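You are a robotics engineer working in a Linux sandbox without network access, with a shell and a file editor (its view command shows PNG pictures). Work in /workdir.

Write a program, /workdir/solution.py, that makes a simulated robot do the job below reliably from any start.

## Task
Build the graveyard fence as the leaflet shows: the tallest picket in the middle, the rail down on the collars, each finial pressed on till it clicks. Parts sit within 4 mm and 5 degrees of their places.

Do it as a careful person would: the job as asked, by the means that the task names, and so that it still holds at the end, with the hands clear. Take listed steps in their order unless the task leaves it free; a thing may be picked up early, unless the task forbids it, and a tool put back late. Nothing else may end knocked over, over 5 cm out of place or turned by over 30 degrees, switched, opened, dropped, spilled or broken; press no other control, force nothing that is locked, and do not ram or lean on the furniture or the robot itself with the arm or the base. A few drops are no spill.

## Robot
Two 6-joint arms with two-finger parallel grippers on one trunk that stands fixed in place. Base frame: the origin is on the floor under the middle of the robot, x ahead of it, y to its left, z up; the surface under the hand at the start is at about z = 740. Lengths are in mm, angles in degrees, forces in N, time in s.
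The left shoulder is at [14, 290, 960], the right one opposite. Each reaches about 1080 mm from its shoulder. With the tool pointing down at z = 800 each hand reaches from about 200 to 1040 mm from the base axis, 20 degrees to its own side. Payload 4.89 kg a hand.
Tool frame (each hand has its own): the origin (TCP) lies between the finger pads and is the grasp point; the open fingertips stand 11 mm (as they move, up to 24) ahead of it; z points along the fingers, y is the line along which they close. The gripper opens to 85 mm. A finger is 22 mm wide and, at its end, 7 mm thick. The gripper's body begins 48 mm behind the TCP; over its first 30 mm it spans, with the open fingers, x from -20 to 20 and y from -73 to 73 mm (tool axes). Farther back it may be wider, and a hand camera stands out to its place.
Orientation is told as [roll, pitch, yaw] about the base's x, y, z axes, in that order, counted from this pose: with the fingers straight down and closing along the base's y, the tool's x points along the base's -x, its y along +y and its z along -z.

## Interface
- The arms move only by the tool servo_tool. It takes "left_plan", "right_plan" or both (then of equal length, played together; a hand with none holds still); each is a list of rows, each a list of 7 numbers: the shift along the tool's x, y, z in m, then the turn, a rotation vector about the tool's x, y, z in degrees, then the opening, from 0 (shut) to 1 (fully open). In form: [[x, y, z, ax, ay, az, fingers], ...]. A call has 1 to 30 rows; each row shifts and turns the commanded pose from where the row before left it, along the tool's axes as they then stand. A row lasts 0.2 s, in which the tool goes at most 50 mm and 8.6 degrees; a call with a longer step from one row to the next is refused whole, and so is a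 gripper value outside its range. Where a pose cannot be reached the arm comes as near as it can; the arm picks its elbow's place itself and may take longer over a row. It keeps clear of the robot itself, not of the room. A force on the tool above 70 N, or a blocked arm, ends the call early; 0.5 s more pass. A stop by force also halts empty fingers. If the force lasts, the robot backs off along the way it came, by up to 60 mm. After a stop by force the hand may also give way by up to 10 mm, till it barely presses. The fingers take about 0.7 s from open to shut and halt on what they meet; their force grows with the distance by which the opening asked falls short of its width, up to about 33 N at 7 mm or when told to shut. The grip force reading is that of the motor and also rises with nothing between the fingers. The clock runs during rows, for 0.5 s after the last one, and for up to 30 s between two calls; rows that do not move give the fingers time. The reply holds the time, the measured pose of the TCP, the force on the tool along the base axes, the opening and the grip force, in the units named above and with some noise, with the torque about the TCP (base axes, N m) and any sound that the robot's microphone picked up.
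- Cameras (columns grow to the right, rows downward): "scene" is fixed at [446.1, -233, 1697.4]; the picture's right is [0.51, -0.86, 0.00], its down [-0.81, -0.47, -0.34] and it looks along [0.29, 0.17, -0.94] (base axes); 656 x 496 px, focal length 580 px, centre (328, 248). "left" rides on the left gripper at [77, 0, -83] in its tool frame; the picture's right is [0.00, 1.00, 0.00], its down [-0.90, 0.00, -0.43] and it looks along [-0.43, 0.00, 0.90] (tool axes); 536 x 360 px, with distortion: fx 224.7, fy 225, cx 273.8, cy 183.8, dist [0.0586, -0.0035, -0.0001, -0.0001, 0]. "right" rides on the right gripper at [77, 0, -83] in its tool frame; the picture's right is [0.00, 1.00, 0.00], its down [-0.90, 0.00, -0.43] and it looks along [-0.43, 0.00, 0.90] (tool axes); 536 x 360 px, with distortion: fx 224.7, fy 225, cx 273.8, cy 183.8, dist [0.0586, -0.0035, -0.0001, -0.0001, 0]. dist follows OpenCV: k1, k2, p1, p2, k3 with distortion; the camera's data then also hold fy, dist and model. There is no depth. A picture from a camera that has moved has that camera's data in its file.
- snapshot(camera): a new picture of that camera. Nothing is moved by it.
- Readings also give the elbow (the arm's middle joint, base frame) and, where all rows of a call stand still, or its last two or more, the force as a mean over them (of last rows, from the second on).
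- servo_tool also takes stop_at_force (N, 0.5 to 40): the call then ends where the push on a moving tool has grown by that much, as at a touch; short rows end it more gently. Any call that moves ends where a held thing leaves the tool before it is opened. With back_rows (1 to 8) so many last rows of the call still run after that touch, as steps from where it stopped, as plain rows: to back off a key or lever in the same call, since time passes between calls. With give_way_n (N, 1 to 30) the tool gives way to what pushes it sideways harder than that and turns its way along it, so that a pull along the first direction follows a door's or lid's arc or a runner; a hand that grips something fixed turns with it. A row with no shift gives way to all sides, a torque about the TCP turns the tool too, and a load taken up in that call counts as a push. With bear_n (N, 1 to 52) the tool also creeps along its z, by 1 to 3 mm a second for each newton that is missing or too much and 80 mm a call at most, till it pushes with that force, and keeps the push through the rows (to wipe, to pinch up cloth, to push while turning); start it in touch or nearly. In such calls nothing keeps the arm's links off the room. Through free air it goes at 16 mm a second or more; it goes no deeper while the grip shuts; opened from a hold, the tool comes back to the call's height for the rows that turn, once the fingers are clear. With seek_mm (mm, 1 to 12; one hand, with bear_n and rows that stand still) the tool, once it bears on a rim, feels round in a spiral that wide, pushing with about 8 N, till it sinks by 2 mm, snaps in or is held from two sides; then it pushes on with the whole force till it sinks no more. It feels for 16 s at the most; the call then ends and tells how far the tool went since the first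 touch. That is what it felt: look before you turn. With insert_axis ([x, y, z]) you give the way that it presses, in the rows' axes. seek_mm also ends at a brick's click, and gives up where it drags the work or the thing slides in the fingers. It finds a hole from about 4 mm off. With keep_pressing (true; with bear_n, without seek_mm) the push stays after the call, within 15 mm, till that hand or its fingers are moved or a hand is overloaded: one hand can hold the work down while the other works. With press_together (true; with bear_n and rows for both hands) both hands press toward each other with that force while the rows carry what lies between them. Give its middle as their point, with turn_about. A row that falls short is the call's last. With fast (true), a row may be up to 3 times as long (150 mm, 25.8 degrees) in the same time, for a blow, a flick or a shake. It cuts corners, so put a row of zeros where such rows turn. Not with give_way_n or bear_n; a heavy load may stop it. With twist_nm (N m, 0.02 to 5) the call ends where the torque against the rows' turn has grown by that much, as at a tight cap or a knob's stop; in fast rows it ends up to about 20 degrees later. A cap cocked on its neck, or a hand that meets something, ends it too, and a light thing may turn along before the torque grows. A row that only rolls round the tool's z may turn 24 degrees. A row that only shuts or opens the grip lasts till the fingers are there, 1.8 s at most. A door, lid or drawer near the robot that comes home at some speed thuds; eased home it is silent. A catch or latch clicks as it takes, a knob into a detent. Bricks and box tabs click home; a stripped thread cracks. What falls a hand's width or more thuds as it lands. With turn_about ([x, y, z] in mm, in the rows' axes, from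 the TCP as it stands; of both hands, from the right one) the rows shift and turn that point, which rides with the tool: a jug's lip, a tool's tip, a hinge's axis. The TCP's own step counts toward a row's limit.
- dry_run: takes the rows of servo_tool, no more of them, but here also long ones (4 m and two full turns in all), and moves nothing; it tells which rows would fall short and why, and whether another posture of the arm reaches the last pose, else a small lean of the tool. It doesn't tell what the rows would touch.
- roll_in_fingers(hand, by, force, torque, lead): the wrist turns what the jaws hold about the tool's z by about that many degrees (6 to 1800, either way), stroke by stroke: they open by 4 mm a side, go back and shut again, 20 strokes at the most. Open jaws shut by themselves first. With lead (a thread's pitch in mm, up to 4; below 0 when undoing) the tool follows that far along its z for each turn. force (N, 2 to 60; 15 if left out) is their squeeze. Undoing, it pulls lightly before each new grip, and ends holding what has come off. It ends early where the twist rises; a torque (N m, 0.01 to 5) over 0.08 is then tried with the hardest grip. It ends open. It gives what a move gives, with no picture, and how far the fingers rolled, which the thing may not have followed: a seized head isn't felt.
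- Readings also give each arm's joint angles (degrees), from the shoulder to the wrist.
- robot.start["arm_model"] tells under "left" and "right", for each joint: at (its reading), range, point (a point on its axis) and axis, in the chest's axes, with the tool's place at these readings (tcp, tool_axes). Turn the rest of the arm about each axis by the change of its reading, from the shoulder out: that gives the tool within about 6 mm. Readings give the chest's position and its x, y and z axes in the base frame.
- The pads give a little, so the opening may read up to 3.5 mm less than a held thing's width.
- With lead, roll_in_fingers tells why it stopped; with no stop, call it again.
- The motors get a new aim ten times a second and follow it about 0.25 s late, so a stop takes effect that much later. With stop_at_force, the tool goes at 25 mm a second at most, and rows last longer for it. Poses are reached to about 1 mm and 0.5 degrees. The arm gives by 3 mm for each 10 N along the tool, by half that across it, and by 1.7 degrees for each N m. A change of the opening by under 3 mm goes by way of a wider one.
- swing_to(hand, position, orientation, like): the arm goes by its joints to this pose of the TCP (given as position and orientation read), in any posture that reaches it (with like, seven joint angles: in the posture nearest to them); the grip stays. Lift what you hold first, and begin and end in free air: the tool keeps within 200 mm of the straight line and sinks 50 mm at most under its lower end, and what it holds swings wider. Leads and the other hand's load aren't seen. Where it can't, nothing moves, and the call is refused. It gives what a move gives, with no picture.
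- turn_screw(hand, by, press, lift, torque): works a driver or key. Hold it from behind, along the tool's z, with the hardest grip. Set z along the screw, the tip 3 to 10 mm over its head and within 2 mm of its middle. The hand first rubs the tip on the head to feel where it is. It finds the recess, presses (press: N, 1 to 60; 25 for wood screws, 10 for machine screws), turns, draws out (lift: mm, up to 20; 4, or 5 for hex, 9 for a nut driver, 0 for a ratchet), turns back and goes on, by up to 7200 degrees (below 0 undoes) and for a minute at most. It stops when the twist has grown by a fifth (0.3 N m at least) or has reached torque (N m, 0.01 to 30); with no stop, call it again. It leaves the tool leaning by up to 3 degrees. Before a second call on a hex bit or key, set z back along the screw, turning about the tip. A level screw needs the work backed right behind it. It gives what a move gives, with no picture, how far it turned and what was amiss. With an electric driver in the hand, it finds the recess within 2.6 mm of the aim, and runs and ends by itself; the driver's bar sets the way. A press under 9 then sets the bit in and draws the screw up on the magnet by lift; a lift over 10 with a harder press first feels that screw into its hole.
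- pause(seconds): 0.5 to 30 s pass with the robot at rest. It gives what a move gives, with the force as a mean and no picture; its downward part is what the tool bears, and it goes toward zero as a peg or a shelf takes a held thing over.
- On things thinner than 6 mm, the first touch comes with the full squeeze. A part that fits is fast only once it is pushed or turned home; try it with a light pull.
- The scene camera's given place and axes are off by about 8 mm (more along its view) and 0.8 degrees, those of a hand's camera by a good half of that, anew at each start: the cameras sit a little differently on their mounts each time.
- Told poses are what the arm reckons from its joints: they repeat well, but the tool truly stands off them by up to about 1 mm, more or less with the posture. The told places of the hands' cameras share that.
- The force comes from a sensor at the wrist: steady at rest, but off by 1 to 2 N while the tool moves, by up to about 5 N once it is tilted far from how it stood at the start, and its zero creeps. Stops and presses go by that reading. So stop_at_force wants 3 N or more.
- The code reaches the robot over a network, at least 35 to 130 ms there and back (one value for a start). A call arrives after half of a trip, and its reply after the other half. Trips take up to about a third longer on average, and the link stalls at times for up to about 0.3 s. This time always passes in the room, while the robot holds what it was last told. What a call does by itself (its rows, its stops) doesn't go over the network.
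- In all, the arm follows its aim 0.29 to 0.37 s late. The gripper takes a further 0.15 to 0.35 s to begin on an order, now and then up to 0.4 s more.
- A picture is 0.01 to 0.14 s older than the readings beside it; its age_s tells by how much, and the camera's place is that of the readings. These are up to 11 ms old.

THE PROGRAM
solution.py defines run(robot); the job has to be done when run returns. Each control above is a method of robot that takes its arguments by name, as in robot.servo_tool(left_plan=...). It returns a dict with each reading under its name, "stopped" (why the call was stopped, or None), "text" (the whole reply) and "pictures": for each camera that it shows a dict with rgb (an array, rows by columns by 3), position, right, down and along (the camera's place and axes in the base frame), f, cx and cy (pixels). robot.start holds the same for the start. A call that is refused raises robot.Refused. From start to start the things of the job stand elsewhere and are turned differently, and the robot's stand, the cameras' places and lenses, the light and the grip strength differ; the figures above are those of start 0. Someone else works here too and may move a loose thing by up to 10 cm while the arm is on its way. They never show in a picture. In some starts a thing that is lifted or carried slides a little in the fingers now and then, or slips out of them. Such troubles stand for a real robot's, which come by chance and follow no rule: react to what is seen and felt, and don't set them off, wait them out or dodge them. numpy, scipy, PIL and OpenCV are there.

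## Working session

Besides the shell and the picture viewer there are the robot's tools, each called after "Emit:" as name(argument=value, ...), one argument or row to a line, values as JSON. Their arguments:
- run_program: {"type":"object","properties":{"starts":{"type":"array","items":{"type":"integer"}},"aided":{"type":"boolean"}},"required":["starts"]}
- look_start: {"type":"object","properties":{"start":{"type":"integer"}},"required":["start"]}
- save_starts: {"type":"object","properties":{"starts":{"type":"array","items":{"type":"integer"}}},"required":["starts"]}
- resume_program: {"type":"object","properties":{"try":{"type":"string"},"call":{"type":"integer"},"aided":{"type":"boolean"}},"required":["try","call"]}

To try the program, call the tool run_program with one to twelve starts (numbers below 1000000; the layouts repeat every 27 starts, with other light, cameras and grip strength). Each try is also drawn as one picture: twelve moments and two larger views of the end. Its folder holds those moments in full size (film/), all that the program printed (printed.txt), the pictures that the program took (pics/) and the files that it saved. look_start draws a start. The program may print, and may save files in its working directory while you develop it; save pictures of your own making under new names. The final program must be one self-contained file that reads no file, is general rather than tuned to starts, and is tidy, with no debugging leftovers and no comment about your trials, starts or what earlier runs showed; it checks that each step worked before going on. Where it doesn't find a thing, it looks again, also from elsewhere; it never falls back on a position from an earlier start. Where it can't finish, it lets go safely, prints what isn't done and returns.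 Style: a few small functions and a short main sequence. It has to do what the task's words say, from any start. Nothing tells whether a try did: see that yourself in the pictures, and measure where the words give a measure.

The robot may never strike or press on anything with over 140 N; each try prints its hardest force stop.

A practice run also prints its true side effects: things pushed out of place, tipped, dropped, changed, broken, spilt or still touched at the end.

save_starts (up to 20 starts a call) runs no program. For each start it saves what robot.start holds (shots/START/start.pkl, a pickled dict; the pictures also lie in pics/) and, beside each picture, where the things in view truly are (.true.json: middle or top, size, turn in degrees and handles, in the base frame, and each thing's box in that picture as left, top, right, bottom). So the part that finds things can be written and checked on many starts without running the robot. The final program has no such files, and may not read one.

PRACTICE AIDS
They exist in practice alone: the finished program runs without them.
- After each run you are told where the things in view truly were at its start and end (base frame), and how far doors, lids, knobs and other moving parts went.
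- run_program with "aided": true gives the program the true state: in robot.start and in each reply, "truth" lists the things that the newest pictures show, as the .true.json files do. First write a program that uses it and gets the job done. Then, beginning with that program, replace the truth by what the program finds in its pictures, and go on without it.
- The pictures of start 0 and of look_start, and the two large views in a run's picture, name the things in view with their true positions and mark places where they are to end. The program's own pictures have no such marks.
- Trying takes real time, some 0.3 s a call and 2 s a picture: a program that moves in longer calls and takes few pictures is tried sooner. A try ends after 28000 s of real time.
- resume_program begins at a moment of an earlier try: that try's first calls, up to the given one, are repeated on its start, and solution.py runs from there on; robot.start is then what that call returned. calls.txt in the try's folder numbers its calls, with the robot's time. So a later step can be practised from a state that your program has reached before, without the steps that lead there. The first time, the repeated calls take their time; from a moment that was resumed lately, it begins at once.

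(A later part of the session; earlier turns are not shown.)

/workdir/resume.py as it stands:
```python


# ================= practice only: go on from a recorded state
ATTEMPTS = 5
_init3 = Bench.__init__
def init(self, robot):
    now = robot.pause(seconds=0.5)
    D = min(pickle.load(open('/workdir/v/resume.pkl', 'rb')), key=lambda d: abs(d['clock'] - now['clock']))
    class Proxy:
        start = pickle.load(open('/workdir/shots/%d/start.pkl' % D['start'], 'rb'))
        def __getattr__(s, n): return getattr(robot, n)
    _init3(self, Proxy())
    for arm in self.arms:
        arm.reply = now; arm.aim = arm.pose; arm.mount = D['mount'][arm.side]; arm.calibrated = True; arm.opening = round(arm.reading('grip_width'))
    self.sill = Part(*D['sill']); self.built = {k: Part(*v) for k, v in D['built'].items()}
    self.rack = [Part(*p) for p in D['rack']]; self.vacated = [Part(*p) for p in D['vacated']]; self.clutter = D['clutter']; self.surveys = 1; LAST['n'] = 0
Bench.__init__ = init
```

Emit:
resume_program(
  try="012_start35",
  call=319,
  aided=true,
)

```text
start 35: the program ran to its end; ended at 1093 s after 144 calls; force stops 0; side effects: none; picture: runs/015_start35/film.png
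truly, at the start (base frame, mm): fence sill middle [737.0, -64.0, 760.0], turned -89.0 degrees; short picket middle [530.0, 145.0, 765.0], turned -90.0 degrees; medium picket middle [543.0, 45.0, 765.0], turned -90.0 degrees; tall picket middle [555.0, 195.0, 765.0], turned -90.0 degrees; medium picket middle [543.0, 95.0, 765.0], turned -90.0 degrees; short picket middle [531.0, -5.0, 765.0], turned -90.0 degrees; fence rail middle [619.0, -209.0, 764.0], turned -90.0 degrees; finial middle [418.0, -161.0, 768.0], turned 27.0 degrees; finial middle [528.0, -82.0, 777.0], turned -56.0 degrees; finial middle [499.0, -324.0, 777.0], turned 55.0 degrees; finial middle [447.0, -229.0, 777.0], turned -157.0 degrees; finial middle [545.0, -333.0, 777.0], turned 171.0 degrees; blue jeans middle [620.0, 379.0, 804.0], its own corners (two of the hem, then the upper outer ends) [[576.0, 293.0, 807.0], [552.0, 316.0, 808.0], [715.0, 360.0, 812.0], [713.0, 347.0, 819.0]], the middle of its top edge [721.0, 469.0, 809.0], 25% lying open; orange t-shirt middle [602.0, -521.0, 793.0], its own corners (two of the hem, then the upper outer ends) [[722.0, -501.0, 795.0], [718.0, -566.0, 790.0], [631.0, -592.0, 791.0], [636.0, -450.0, 793.0]], the middle of its top edge [727.0, -522.0, 789.0], 27% lying open; folded blue jeans middle [611.0, 379.0, 779.0], turned -89.0 degrees; folded orange t-shirt middle [611.0, -528.0, 771.0], turned -89.0 degrees
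truly, at the end (base frame, mm): fence sill middle [737.0, -64.0, 760.0], turned -89.0 degrees; short picket middle [739.0, -197.0, 831.0], turned -94.0 degrees; medium picket middle [738.0, -130.0, 844.0], turned -95.0 degrees; tall picket middle [737.0, -64.0, 856.0], turned -118.0 degrees; medium picket middle [736.0, 2.0, 844.0], turned -106.0 degrees; short picket middle [734.0, 68.0, 831.0], turned -95.0 degrees; fence rail middle [737.0, -64.0, 864.0], turned -89.0 degrees; finial middle [738.0, -130.0, 951.0], turned 15.0 degrees; finial middle [739.0, -197.0, 926.0], turned 114.0 degrees; finial middle [681.0, -136.0, 752.0], turned -159.0 degrees; orange t-shirt middle [602.0, -521.0, 793.0], its own corners (two of the hem, then the upper outer ends) [[722.0, -501.0, 795.0], [718.0, -566.0, 790.0], [631.0, -592.0, 791.0], [636.0, -450.0, 793.0]], the middle of its top edge [727.0, -522.0, 789.0], 27% lying open; folded orange t-shirt middle [611.0, -528.0, 771.0], turned -89.0 degrees; blue jeans middle [620.0, 379.0, 804.0], its own corners (two of the hem, then the upper outer ends) [[576.0, 293.0, 807.0], [552.0, 316.0, 808.0], [715.0, 360.0, 812.0], [713.0, 347.0, 819.0]], the middle of its top edge [721.0, 469.0, 809.0], 25% lying open; folded orange t-shirt middle [620.0, -523.0, 750.0], turned -91.0 degrees
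Setback: the fingers missed the finial
Setback: stopped in row 5 (left hand): the held thing left the tool; the commanded pose is now the measured one
Setback: the fingers missed the finial
Setback: the fingers met something at the finial
Setback: the fingers missed the finial
Not done: finial at hole 3
```

Emit:
resume_program(
  try="012_start41",
  call=456,
  aided=true,
)

```text
start 41: the program ran to its end; ended at 1448 s after 161 calls; force stops 0; side effects: none; picture: runs/016_start41/film.png
truly, at the start (base frame, mm): fence sill middle [885.0, -83.0, 760.0], turned -91.0 degrees; short picket middle [681.0, 95.0, 765.0], turned -90.0 degrees; medium picket middle [693.0, -5.0, 765.0], turned -90.0 degrees; tall picket middle [706.0, 145.0, 765.0], turned -90.0 degrees; medium picket middle [693.0, 45.0, 765.0], turned -90.0 degrees; short picket middle [681.0, -55.0, 765.0], turned -90.0 degrees; fence rail middle [769.0, -259.0, 764.0], turned -90.0 degrees; finial middle [687.0, -158.0, 777.0], turned 20.0 degrees; finial middle [708.0, -399.0, 777.0], turned 62.0 degrees; finial middle [575.0, -240.0, 768.0], turned 90.0 degrees; finial middle [620.0, -297.0, 777.0], turned -59.0 degrees; finial middle [619.0, -129.0, 777.0], turned -170.0 degrees; parts board middle [704.0, -120.0, 752.0], turned -90.0 degrees; blue jeans middle [770.0, 328.0, 804.0], its own corners (two of the hem, then the upper outer ends) [[726.0, 243.0, 807.0], [702.0, 265.0, 808.0], [865.0, 310.0, 812.0], [863.0, 297.0, 819.0]], the middle of its top edge [871.0, 419.0, 809.0], 25% lying open; folded blue jeans middle [761.0, 329.0, 779.0], turned -89.0 degrees; folded blue jeans middle [767.0, 339.0, 753.0], turned -91.0 degrees
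truly, at the end (base frame, mm): fence sill middle [886.0, -84.0, 760.0], turned -91.0 degrees; short picket middle [887.0, 48.0, 831.0], turned 36.0 degrees; medium picket middle [887.0, -18.0, 844.0], turned -109.0 degrees; tall picket middle [886.0, -84.0, 856.0], turned -109.0 degrees; medium picket middle [885.0, -150.0, 844.0], turned -97.0 degrees; short picket middle [884.0, -215.0, 831.0], turned -97.0 degrees; fence rail middle [885.0, -83.0, 864.0], turned 89.0 degrees; finial middle [886.0, -84.0, 976.0], turned -101.0 degrees; finial middle [887.0, 48.0, 926.0], turned 93.0 degrees; finial middle [887.0, -18.0, 951.0], turned 108.0 degrees; finial middle [884.0, -215.0, 926.0], turned -40.0 degrees; finial middle [885.0, -150.0, 951.0], turned -162.0 degrees
Setback: the right arm falls short
Setback: the fingers missed the finial
Setback: stopped in row 5 (right hand): the held thing left the tool; the commanded pose is now the measured one
Setback: stopped in row 15 (right hand): the held thing left the tool; the commanded pose is now the measured one
The fence is built.
```

```bash
cd /workdir; for r in 014_start31 015_start35 016_start41; do echo == $r; grep -E "^(TAKE|SET_D|PRINT|found|INST)|stop_at|left the|fit finial \[[0-9]+(, [0-9]+)?\]|fit tall picket \[[0-9]+\]" runs/$r/log.txt | sed -E 's/ real .*//; s/array//; s/ +/ /g; s/moved \[[^]]*\]//' | cut -c1-130 | tail -42; done
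```

```text
== 014_start31
found 1 of 1 f[ 698 -178 753]lying
TAKE finial right cost 10.5 at [ 698.4 -178.5 752.7] lean 92 grasp (([-10.6, 3. , 27.6]), 56.0)
 fit finial [8] 92 24  err [-0.2 0.6 -0.2] tilt 94.7/96
 fit finial [8] 93 24  err [ 0. 0.5 -0.4] tilt 95.7/96
 send 23 r 8 {'stop_at_force': 6} t763 [ 694.9 -173.3 762.3] F [0.2 0.4 0.3] w 68.0 
 fit finial [9] 73 37  err [-0.2 0.2 -0.2] tilt 95.4/96
 fit finial [8, 9] 172 55  err [ 0. 0.3 -0.4] tilt 96.1/96
SET_DOWN [ 529.2 -102. 763.8]
 send 29 r 13 {'stop_at_force': 4} t776 [ 558.5 -101.1 773.3] F [ 0.1 -0.4 1.6] w 56.0 TOUCH
TAKE finial right cost 1.9 at [ 552.7 -101.8 762.9] lean 75 grasp (([-17.4, 0. , 23.7]), 25)
 fit finial [10] 103 16  err [-0.3 0.7 1.1] tilt 95.7/96
 fit finial [10] 103 16  err [-0.2 0.7 0.8] tilt 95.6/96
 send 36 r 9 {'stop_at_force': 6} t791 [ 555.1 -102.4 778.9] F [-0.5 -0.5 -0.2] w 37.2 
 fit finial [11] 99 24  err [ 0. 0.4 -0.1] tilt 95.3/96
 fit finial [10, 11] 195 45  err [-0.1 0.5 -0.3] tilt 95.2/96
INSTALL ('finial', 0)
 fit finial [12] 60 11  err [2.1 0.3 0.7] tilt 0.6/1
 fit finial [13] 57 15  err [3. 1.2 1. ] tilt 0.5/0
 fit tall picket [13] 60 11  err [ 1.4 1.1 -1.2] tilt 0.2/0
 send 45 r 6 {'stop_at_force': 12} t805 [741.8 -89.3 971. ] F [1.5 1.3 2.2] w 25.2 snap TOUCH
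 fit finial [14] 96 12  err [ 1.9 0.5 -0.2] tilt 2.0/1
PRINT The fence is built.
== 015_start35
found 1 of 1 f[679 -86 754]lying
TAKE finial right cost 15.6 at [679.4 -85.7 754.4] lean 109 grasp (([-10.7, -5.3, 23.8]), 56.0)
 fit finial [8] 97 27  err [ 0.2 0.2 -0.4] tilt 109.2/110
 fit finial [8] 96 28  err [ 0.4 0.2 -0.5] tilt 109.4/110
 send 23 r 8 {'stop_at_force': 6} t741 [674.8 -89.9 769.4] F [1.2 0.3 2.1] w 68.5 TOUCH
 fit finial [9] 91 26  err [ 2.6 0.7 -0. ] tilt 108.4/110
 fit finial [8, 9] 182 59  err [0.7 0.4 0.7] tilt 108.6/110
PRINT Setback: the fingers missed the finial
found 1 of 1 f[680 -90 754]lying
TAKE finial left cost 15.9 at [679.7 -90.4 753.7] lean 103 grasp (([-11.2, -5.4, 25.4]), 56.0)
 fit finial [18] 100 13  err [ 0.3 0.7 -0.8] tilt 105.7/106
 fit finial [18] 97 20  err [ 0.5 0.4 -1.1] tilt 105.1/106
 send 53 l 9 {'stop_at_force': 6} t834 [674.7 -96.6 766. ] F [-0.9 -0.2 5.8] w 68.5 
 fit finial [19] 71 38  err [ 2. 1.3 -0.9] tilt 106.0/106
 fit finial [18, 19] 161 65  err [-0.4 0.5 0.4] tilt 105.9/106
 send 57 l 6 t839 [674.8 -95.1 792.4] F [ 0.5 -0.1 1.2] w 0.0 stopped in row 5 (left hand): the held thing left the tool; the comm
PRINT Setback: stopped in row 5 (left hand): the held thing left the tool; the commanded pose is now the measured one
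found 1 of 1 f[680 -95 753]lying
TAKE finial left cost 18.5 at [679.8 -95. 753.2] lean 101 grasp (([-10.6, -7.2, 25.3]), 56.0)
 fit finial [28] 91 28  err [-0.6 -0.1 -0.7] tilt 98.5/101
 fit finial [28] 92 26  err [-0.2 0.1 -0.9] tilt 97.7/101
 send 83 l 9 {'stop_at_force': 6} t918 [671.9 -99.7 766.7] F [-0.1 0.8 2.7] w 68.0 TOUCH
 fit finial [29] 97 20  err [ 1.1 0.5 -1. ] tilt 101.2/102
 fit finial [28, 29] 179 62  err [-0.4 0.3 -0.3] tilt 101.3/102
PRINT Setback: the fingers missed the finial
found 1 of 1 f[ 681 -113 753]lying
TAKE finial right cost 18.0 at [ 680.5 -113. 752.6] lean 96 grasp (([-10.8, -7.2, 26.3]), 56.0)
 fit finial [38] 95 17  err [0.4 0.1 0.2] tilt 95.3/96
 fit finial [38] 99 15  err [0.4 0.3 0.3] tilt 96.1/96
 send 111 r 9 {'stop_at_force': 6} t996 [ 672. -117.4 769.9] F [1.2 0.5 2.2] w 68.5 TOUCH
PRINT Setback: the fingers met something at the finial
found 1 of 1 f[ 680 -112 753]lying
TAKE finial left cost 18.8 at [ 680.5 -112.4 752.6] lean 96 grasp (([-10.8, -7.2, 26.2]), 56.0)
 fit finial [47] 104 13  err [-0.5 0.4 0.3] tilt 94.3/96
 fit finial [47] 103 14  err [-0.5 0.3 0.3] tilt 94.6/96
 send 137 l 8 {'stop_at_force': 6} t1078 [ 672.8 -117.5 767.8] F [-0.1 0.7 2.5] w 68.0 TOUCH
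 fit finial [48] 85 33  err [ 0.7 0.5 -0.2] tilt 96.3/96
 fit finial [47, 48] 181 54  err [-0.2 0.2 0.3] tilt 96.3/96
PRINT Setback: the fingers missed the finial
PRINT Not done: finial at hole 3
== 016_start41
PRINT Setback: the right arm falls short
found 1 of 1 f[ 828 -123 757]lying
TAKE finial left cost 14.6 at [ 827.8 -123.1 756.8] lean 104 grasp (([-8.3, -4.5, 25.6]), 56.0)
 fit finial [18] 107 14  err [ 1.5 -0.5 -1.4] tilt 103.0/105
 fit finial [18] 106 17  err [ 1.6 -0.4 -1.5] tilt 104.1/105
 send 53 l 8 {'stop_at_force': 6} t1175 [ 824.2 -129.7 769.3] F [-0.2 0.9 2.2] w 68.0 TOUCH
 fit finial [19] 88 21  err [ 1.2 -0.3 -0.5] tilt 104.2/105
 fit finial [18, 19] 194 43  err [ 0.3 -0.5 -0.1] tilt 103.8/105
PRINT Setback: the fingers missed the finial
found 1 of 1 f[ 827 -130 755]lying
TAKE finial right cost 16.5 at [ 827.3 -129.8 754.8] lean 112 grasp (([-10.5, -5.3, 23.2]), 56.0)
 fit finial [28] 104 20  err [0.5 1. 0.1] tilt 110.2/110
 fit finial [28] 104 20  err [0.6 1. 0. ] tilt 109.8/110
 send 81 r 9 {'stop_at_force': 6} t1252 [ 823.3 -133.1 766.4] F [-2.6 -0.5 4.8] w 68.5 
 fit finial [29] 90 26  err [0.6 1.3 0.4] tilt 108.3/109
 fit finial [28, 29] 198 41  err [0.4 1.1 0.3] tilt 108.7/109
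 send 87 r 6 t1259 [ 822.9 -134.2 797.4] F [-0.7 -0.3 0.3] w 0.0 stopped in row 5 (right hand): the held thing left the tool; the 
PRINT Setback: stopped in row 5 (right hand): the held thing left the tool; the commanded pose is now the measured one
found 1 of 1 f[ 827 -138 755]lying
TAKE finial right cost 14.3 at [ 827. -138.5 755.4] lean 100 grasp (([-11.8, -3.4, 25.9]), 56.0)
 fit finial [38] 94 19  err [ 1.6 1.3 -0.3] tilt 101.6/101
 fit finial [38] 97 16  err [ 1.4 1.3 -0.1] tilt 102.0/101
 send 113 r 8 {'stop_at_force': 6} t1346 [ 822.6 -143.7 767.4] F [-2.7 -0.5 0.9] w 68.5 TOUCH
 fit finial [39] 76 31  err [1.9 1.7 0.2] tilt 101.2/101
 fit finial [38, 39] 169 51  err [0.9 1.4 0.5] tilt 101.9/101
SET_DOWN [ 601.2 -120. 763.8]
 send 118 r 23 t1355 [ 699. -132. 845.1] F [-1.2 -0.4 0.3] w 0.0 stopped in row 15 (right hand): the held thing left the tool; the
PRINT Setback: stopped in row 15 (right hand): the held thing left the tool; the commanded pose is now the measured one
found 1 of 1 f[ 761 -129 762]lying
TAKE finial right cost 2.1 at [ 760.8 -128.5 761.7] lean 75 grasp (([-17.4, 0. , 23.7]), 25)
 fit finial [48] 98 19  err [ 1.2 -0.2 0.2] tilt 93.2/93
 fit finial [48] 104 16  err [ 1.2 -0.2 0. ] tilt 92.5/93
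 send 144 r 8 {'stop_at_force': 6} t1422 [ 761.4 -128.8 778.1] F [-0.1 1.8 1.5] w 37.6 
 fit finial [49] 112 11  err [ 1.3 -0.2 -0.4] tilt 92.4/93
 fit finial [48, 49] 211 28  err [ 1.2 -0.1 -0.5] tilt 91.4/93
INSTALL ('finial', 0)
 fit finial [50] 63 13  err [1. 1.1 0.9] tilt 2.8/2
 fit finial [51] 53 21  err [0.8 0.9 0.5] tilt 0.3/0
 fit tall picket [51] 63 1  err [-0.6 1.1 0.4] tilt 0.4/0
 send 155 r 6 {'stop_at_force': 12} t1438 [867.6 -88.5 971.4] F [-2.9 -1. 9.7] w 26.0 snap 
 fit finial [52] 104 7  err [-0.5 1.3 0. ] tilt 2.1/0
PRINT The fence is built.
```

```bash
cd /workdir && ls && cat build.sh && wc -l src/*.py
```

```text
base.py
build.sh
col.py
collect.py
dev.py
drop.py
geo.py
kin.py
lay.py
lg.sh
mkres.py
mont.py
pics
resume.py
runs
shots
sol.py
sol_old.py
solution.py
src
src_011
start0
t1.py
t10.py
t11.py
t12.py
t13.py
t14.py
t15.py
t16.py
t17.py
t18.py
t19.py
t2.py
t20.py
t21.py
t22.py
t23.py
t3.py
t4.py
t5.py
t6.py
t7.py
t8.py
t9.py
tv.py
v
#!/bin/sh
cd /workdir && cat src/*.py > sol.py && python3 -c "import sol" && case "$1" in final) cp sol.py solution.py;; resume) cat sol.py dev.py resume.py > solution.py;; drop) cat sol.py dev.py drop.py > solution.py;; *) cat sol.py dev.py > solution.py;; esac
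  103 src/a_head.py
  148 src/b_arm.py
   89 src/c_parts.py
  170 src/d_see.py
  124 src/e_find.py
  150 src/f_plan.py
  160 src/g_bench.py
  248 src/h_act.py
 1192 total
```

```bash
cd /workdir && cat src/a_head.py src/b_arm.py src/c_parts.py
```

```text
"""Builds the graveyard fence: pickets into the sill, the rail over them, the finials on top.

Lengths are in mm and angles in degrees. Poses are 4 x 4 matrices in the base frame. The hand
cameras are calibrated on the sill; every part is then located by fitting its outline to the
pictures, on the table and again in the fingers.
"""
from dataclasses import dataclass
from functools import cached_property, lru_cache
from itertools import product
from operator import itemgetter

import cv2
import numpy as np
from scipy.ndimage import maximum_filter
from scipy.spatial import ConvexHull, KDTree
from scipy.spatial.transform import Rotation

TABLE_Z = 740.0
BOARD_Z = 749.0
RACK_Z = 765.0
SILL = (340.0, 89.0, 40.0)
RAIL = (320.0, 32.0, 14.0)
PITCH = 66.0
HOLE_DEPTH = 31.5
PICKET_LENGTH = {"tall picket": 215.0, "medium picket": 190.0, "short picket": 165.0}
PICKET_FOR_HOLE = {0: "tall picket", -1: "medium picket", 1: "medium picket",
                   -2: "short picket", 2: "short picket"}
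STEPS = [*((name, hole) for hole, name in PICKET_FOR_HOLE.items()), ("rail", 0),
         *(("finial", hole) for hole in reversed(PICKET_FOR_HOLE))]
COLLAR_TOP = 108.5
FINIAL_HEIGHT = 56.0
SOCKET_DEPTH = 15.5
FULL_OPENING = 85.0
ATTEMPTS = 15
UP = np.array([0.0, 0.0, 1.0])
POINT_DOWN = np.diag([-1.0, 1.0, -1.0, 1.0])
by_cost = itemgetter(0)


class Setback(Exception):
    """A step did not work out; it may be tried again after a new look."""


# ---------------------------------------------------------------- geometry

def shift(x=0.0, y=0.0, z=0.0):
    pose = np.eye(4)
    pose[:3, 3] = x, y, z
    return pose


def turn(axes, *degrees):
    pose = np.eye(4)
    pose[:3, :3] = Rotation.from_euler(axes, np.squeeze(degrees), degrees=True).as_matrix()
    return pose


def nudge(step):
    """The pose for a shift and a rotation vector, given as six numbers."""
    pose = shift(*step[:3])
    pose[:3, :3] = Rotation.from_rotvec(step[3:], degrees=True).as_matrix()
    return pose


def gap(start, end):
    """The six numbers that nudge one pose into another, along the first one's axes."""
    between = inverse(start) @ end
    return np.r_[between[:3, 3], Rotation.from_matrix(between[:3, :3]).as_rotvec(degrees=True)]


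def apart(start, end):
    """Distance and angle between two poses."""
    step = gap(start, end)
    return np.linalg.norm(step[:3]), np.linalg.norm(step[3:])


def inverse(pose):
    return np.linalg.inv(pose)


def carry(pose, points):
    return np.asarray(points, float) @ pose[:3, :3].T + pose[:3, 3]


def raised(pose, height):
    return shift(z=height) @ pose


def heading(vector):
    return np.degrees(np.arctan2(vector[1], vector[0]))


def box(x, y, z):
    return np.array(list(product(x, y, z)), float)


def lathe(*profile, sides=32):
    """Corners of a round body about the z axis, from (height, radius) pairs."""
    angle = np.linspace(0, 2 * np.pi, sides, endpoint=False)
    return np.vstack([np.c_[r * np.cos(angle), r * np.sin(angle), np.full(sides, h)]
                      for h, r in profile])


# ---------------------------------------------------------------- arms

def hand_boxes(width):
    """Convex blocks that enclose the fingers and the palm at an opening, in the tool frame."""
    half = width / 2
    tip = np.sqrt(57.0 ** 2 - (half - 5) ** 2) - 32.5
    finger = [box((-11, 11), (half, half + 7), (tip - 7, tip)),
              box((-11, 11), (half, half + 14), (tip - 42, tip - 7)),
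              np.vstack([box((-14, 14), (half + 1, half + 27), (tip - 46,)),
                         box((-14, 14), (half + 1, half + 14), (tip - 40,)),
                         box((-20, 20), (8, 68), (-78, -62))])]
    return finger + [block * (1, -1, 1) for block in finger] + [box((-20, 20), (-30, 30), (-78, -48))]


@lru_cache
def hand_blocks(width):
    """The whole hand, with its camera and the last wrist link."""
    rest = [box((61, 96), (-14, 14), (-113, -78)), box((38, 61), (-6, 6), (-122, -98)),
            box((-56, -32), (-16, 16), (-120, -78)), lathe((-290, 42), (-78, 42), sides=12)]
    return [Block(None, corners) for corners in hand_boxes(width) + rest]


class Arm:
    """One arm with its gripper and hand camera.

    A posture is (swing of the arm's plane, the wrist's distance and height in that plane,
    the three wrist angles)."""

    def __init__(self, robot, side):
        self.robot, self.side, self.reply = robot, side, robot.start
        model = robot.start["arm_model"][side]
        point, axis, tcp = (np.array(model[key]) for key in ("point", "axis", "tcp"))
        self.base = point[0] + robot.start["chest position"]
        self.span = sum(np.linalg.norm(np.cross(point[j] - point[i], axis[1]))
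                        for i, j in ((1, 3), (3, 4)))
        self.offset = (tcp - point[0]) @ axis[1]
        self.wrist_link = abs((point[6] - point[5]) @ axis[5])
        self.hand_length = (tcp - point[5]) @ model["tool_axes"][2]
        picture = robot.start["pictures"][side]
        camera = shift(*picture["position"])
        camera[:3, :3] = np.transpose([picture["right"], picture["down"], picture["along"]])
        self.mount = self.told_mount = inverse(self.pose) @ camera
        self.wood = wood_tone(picture["rgb"])
        self.aim, self.opening = self.pose, FULL_OPENING
        self.calibrated = False
        self.load = self.hold = self.held_width = None
        self.heard, self.failed_grasps = "", []

    def reading(self, name):
        return self.reply[f"{self.side}_{name}"]

    @property
    def pose(self):
        return shift(*self.reading("position")) @ turn("xyz", *self.reading("orientation")) @ POINT_DOWN

    @property
    def holding(self):
        return self.load is not None and abs(self.reading("grip_width") / self.held_width - 1) < 0.22

    def posture(self, pose):
        wrist = pose[:3, 3] - self.hand_length * pose[:3, 2] - self.base
        out = np.sqrt(max(wrist[0] ** 2 + wrist[1] ** 2 - self.offset ** 2, 1.0))
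        swing = heading(wrist) - np.degrees(np.arctan2(self.offset, out))
        rest = (turn("z", -swing) @ pose @ POINT_DOWN)[:3, :3]
        pitch = np.arctan2(rest[0, 2], rest[2, 2])
        angles = np.degrees([pitch, -np.arcsin(np.clip(rest[1, 2], -1, 1)), np.arctan2(rest[1, 0], rest[1, 1])])
        return np.r_[swing, out - self.wrist_link * np.cos(pitch), wrist[2] + self.wrist_link * np.sin(pitch), angles]

    def joints(self, posture):
        """Frames of the wrist's first joint, of the wrist's middle and of the tool."""
        swing, out, height, pitch, roll, spin = posture
        first = shift(*self.base) @ turn("z", swing) @ shift(out, self.offset, height) @ turn("y", pitch)
        middle = first @ shift(x=self.wrist_link) @ turn("XZ", roll, spin)
        return first, middle, middle @ shift(z=-self.hand_length) @ POINT_DOWN

    def strain(self, *poses):
        """How awkward the worst of these poses is: 0 if easy, infinite if out of reach."""
        worst = 0.0
        for pose in poses:
            _, out, height, pitch, roll, spin = self.posture(pose)
            slack = self.span - np.hypot(out, height)
            if not 3 < slack < 560 or out < 80 or not -100 < pitch < 65 or abs(roll) > 60 or abs(spin) > 165:
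                return np.inf
            across = pose[1, 3] - self.base[1]
            worst = max(worst, 2 * np.exp(-slack / 12) + (roll / 60) ** 2 + (spin / 150) ** 2 + (across / 1200) ** 2)
        return worst

    def doubt(self, pose):
        """A cost for grasping at a pose close to one where that has failed."""
        return sum(4 * np.exp(-np.hypot(*np.divide(apart(pose, failed), (12, 25))) ** 2)
                   for failed in self.failed_grasps)

    def sweep(self, start, end):
        """Poses along a straight line, with the wrist's joints turning evenly on the way."""
        first, last = self.posture(start), self.posture(end)
        count = int(max(apart(start, end)[0] / 39, np.abs(last - first)[3:].max() / 6)) + 2
        poses = [self.joints(posture)[2] for posture in np.linspace(first, last, count)]
        for pose, place in zip(poses, np.linspace(start[:3, 3], end[:3, 3], count)):
            pose[:3, 3] = place
        return poses

    def send(self, rows, **options):
        rows = [[*map(float, row), self.opening / FULL_OPENING] for row in rows]
        try:
            self.reply = self.robot.servo_tool(**{self.side + "_plan": rows}, **options)
        except self.robot.Refused as refusal:
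            raise Setback(str(refusal)) from refusal
        self.heard += self.reply.get("heard") or ""
        return self.reply["stopped"]

    def follow(self, *poses, step=40.0, **options):
        """Moves along straight lines through the poses; tells whether a touch ended the move.

        Rows count from the arm's aim, which the measured pose only scatters around."""
        rows, stopped = [], None
        for start, end in zip((self.aim, *poses), poses):
            whole = gap(start, end)
            count = int(max(np.linalg.norm(whole[:3]) / step, np.linalg.norm(whole[3:]) / 8)) + 1
            for done in range(count):
                along = nudge(whole * done / count)[:3, :3].T @ whole[:3]
                rows.append(np.r_[along / 1000, whole[3:]] / count)
        rows.append(np.zeros(6))
        while rows and not stopped:
            stopped, rows = self.send(rows[:30], **options), rows[30:]
        miss = max(apart(poses[-1], self.pose))
        self.aim = self.pose if stopped or miss > 2 else poses[-1] @ nudge(0.4 * gap(poses[-1], self.pose))
        if stopped and "as was asked" not in stopped:
            raise Setback(stopped)
        return bool(stopped)

    def settle(self, pose):
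        """Goes to a pose nearby and makes sure of having reached it."""
        for _ in range(3):
            if max(apart(self.pose, pose)) < 0.8:
                return
            self.follow(pose, step=15)
        if max(apart(self.pose, pose)) > 3:
            raise Setback(f"the {self.side} arm falls short")

    def look(self):
        return View(self, self.robot.snapshot(camera=self.side)["pictures"][self.side])

    def grip(self, width):
        if width != self.opening:
            self.opening = width
            self.send([np.zeros(6)])


# ---------------------------------------------------------------- parts

class Block:
    """A convex piece of a body. Only those with a colour are looked for in pictures."""

    def __init__(self, colour, corners):
        self.colour, self.corners, self.solid = colour, corners, np.ptp(corners, axis=0).min() > 1
        self.planes = np.unique(ConvexHull(corners).equations.round(4), axis=0)

    def distance(self, points):
        """At least how far each point is from the block; negative inside it."""
        return (points @ self.planes[:, :3].T + self.planes[:, 3]).max(axis=1)

    @cached_property
    def skin(self):
        """Points all over the surface, about 5 mm apart."""
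        spans = zip(self.corners.min(axis=0), self.corners.max(axis=0))
        grid = box(*(np.linspace(low, high, int((high - low) / 5) + 2) for low, high in spans))
        nearest = self.planes[(grid @ self.planes[:, :3].T + self.planes[:, 3]).argmax(axis=1), :3]
        distance = self.distance(grid)
        return (grid - nearest * distance[:, None])[abs(distance) < 3]

    def entry(self, eye, rays):
        """At which multiple of its length each ray enters the block; infinite if it misses."""
        slope = rays @ self.planes[:, :3].T + 1e-12
        reach = -(self.planes @ np.r_[eye, 1]) / slope
        enter, leave = np.where(slope < 0, reach, 0).max(1), np.where(slope > 0, reach, np.inf).min(1)
        return np.where(enter < leave, enter, np.inf)


def bar(colour, size, bottom=0.0):
    length, width, height = size
    return Block(colour, box((-length / 2, length / 2), (-width / 2, width / 2), (bottom, height)))


def picket(length):
    return [Block("dark", lathe((-0.2, 6.7), (1.3, 7.9), (length - 4, 7.9), (length, 5.4))),
            Block("red", lathe((100.4, 8), (104.7, 11.6), (COLLAR_TOP, 11.6)))]


SHAPES = {
    "sill": [bar(None, (*SILL[:2], SILL[2] - 1.8)), bar("grey", SILL, bottom=SILL[2] - 0.1),
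             *(Block("dark", lathe((38.4, 8), (38.5, 8)) + (hole * PITCH, 0, 0)) for hole in PICKET_FOR_HOLE)],
    "rail": [bar("red", RAIL)],
    "finial": [Block("brass", lathe((0, 11.75), (20, 11.75))),
               Block("brass", lathe((16, 11.75), (17.5, 13.1), (19.5, 13.1), (22.5, 10.2), (24, 6))),
               Block("brass", lathe((27, 5.5), (31.5, 10.5), (35, 11.5), (39, 9.5), (44, 5.4))),
               Block("brass", lathe((44, 5.4), (FINIAL_HEIGHT, 1.4)))],
    "rack": [Block(None, box((-3, 8), (-25, 25), (start, start + 10))) for start in (16, 128)],
    **{name: picket(length) for name, length in PICKET_LENGTH.items()}}


RESTS = {"sill": [shift(z=TABLE_Z)],
         "rail": [shift(z=BOARD_Z + 3)],
         "finial": [shift(z=BOARD_Z - 4), shift(z=BOARD_Z + 8) @ turn("y", 96)],
         **{name: [shift(z=BOARD_Z + 11) @ turn("y", 90)] for name in PICKET_LENGTH}}


@dataclass(eq=False)
class Part:
    """A part of the kit. Its origin is the middle of its foot, and z runs up from there."""
    name: str
    pose: np.ndarray

    @property
    def kind(self):
        return self.name.split()[-1]

    @property
    def upright(self):
        return self.kind == "finial" and self.pose[2, 2] > 0.95

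    @property
    def blocks(self):
        return SHAPES[self.name]

    @property
    def skin(self):
        return carry(self.pose, np.vstack([block.skin for block in self.blocks]))

    @property
    def middle(self):
        return self.skin.mean(axis=0)

    def distance(self, points):
        local = carry(inverse(self.pose), np.atleast_2d(points))
        return np.min([block.distance(local) for block in self.blocks], axis=0)
```

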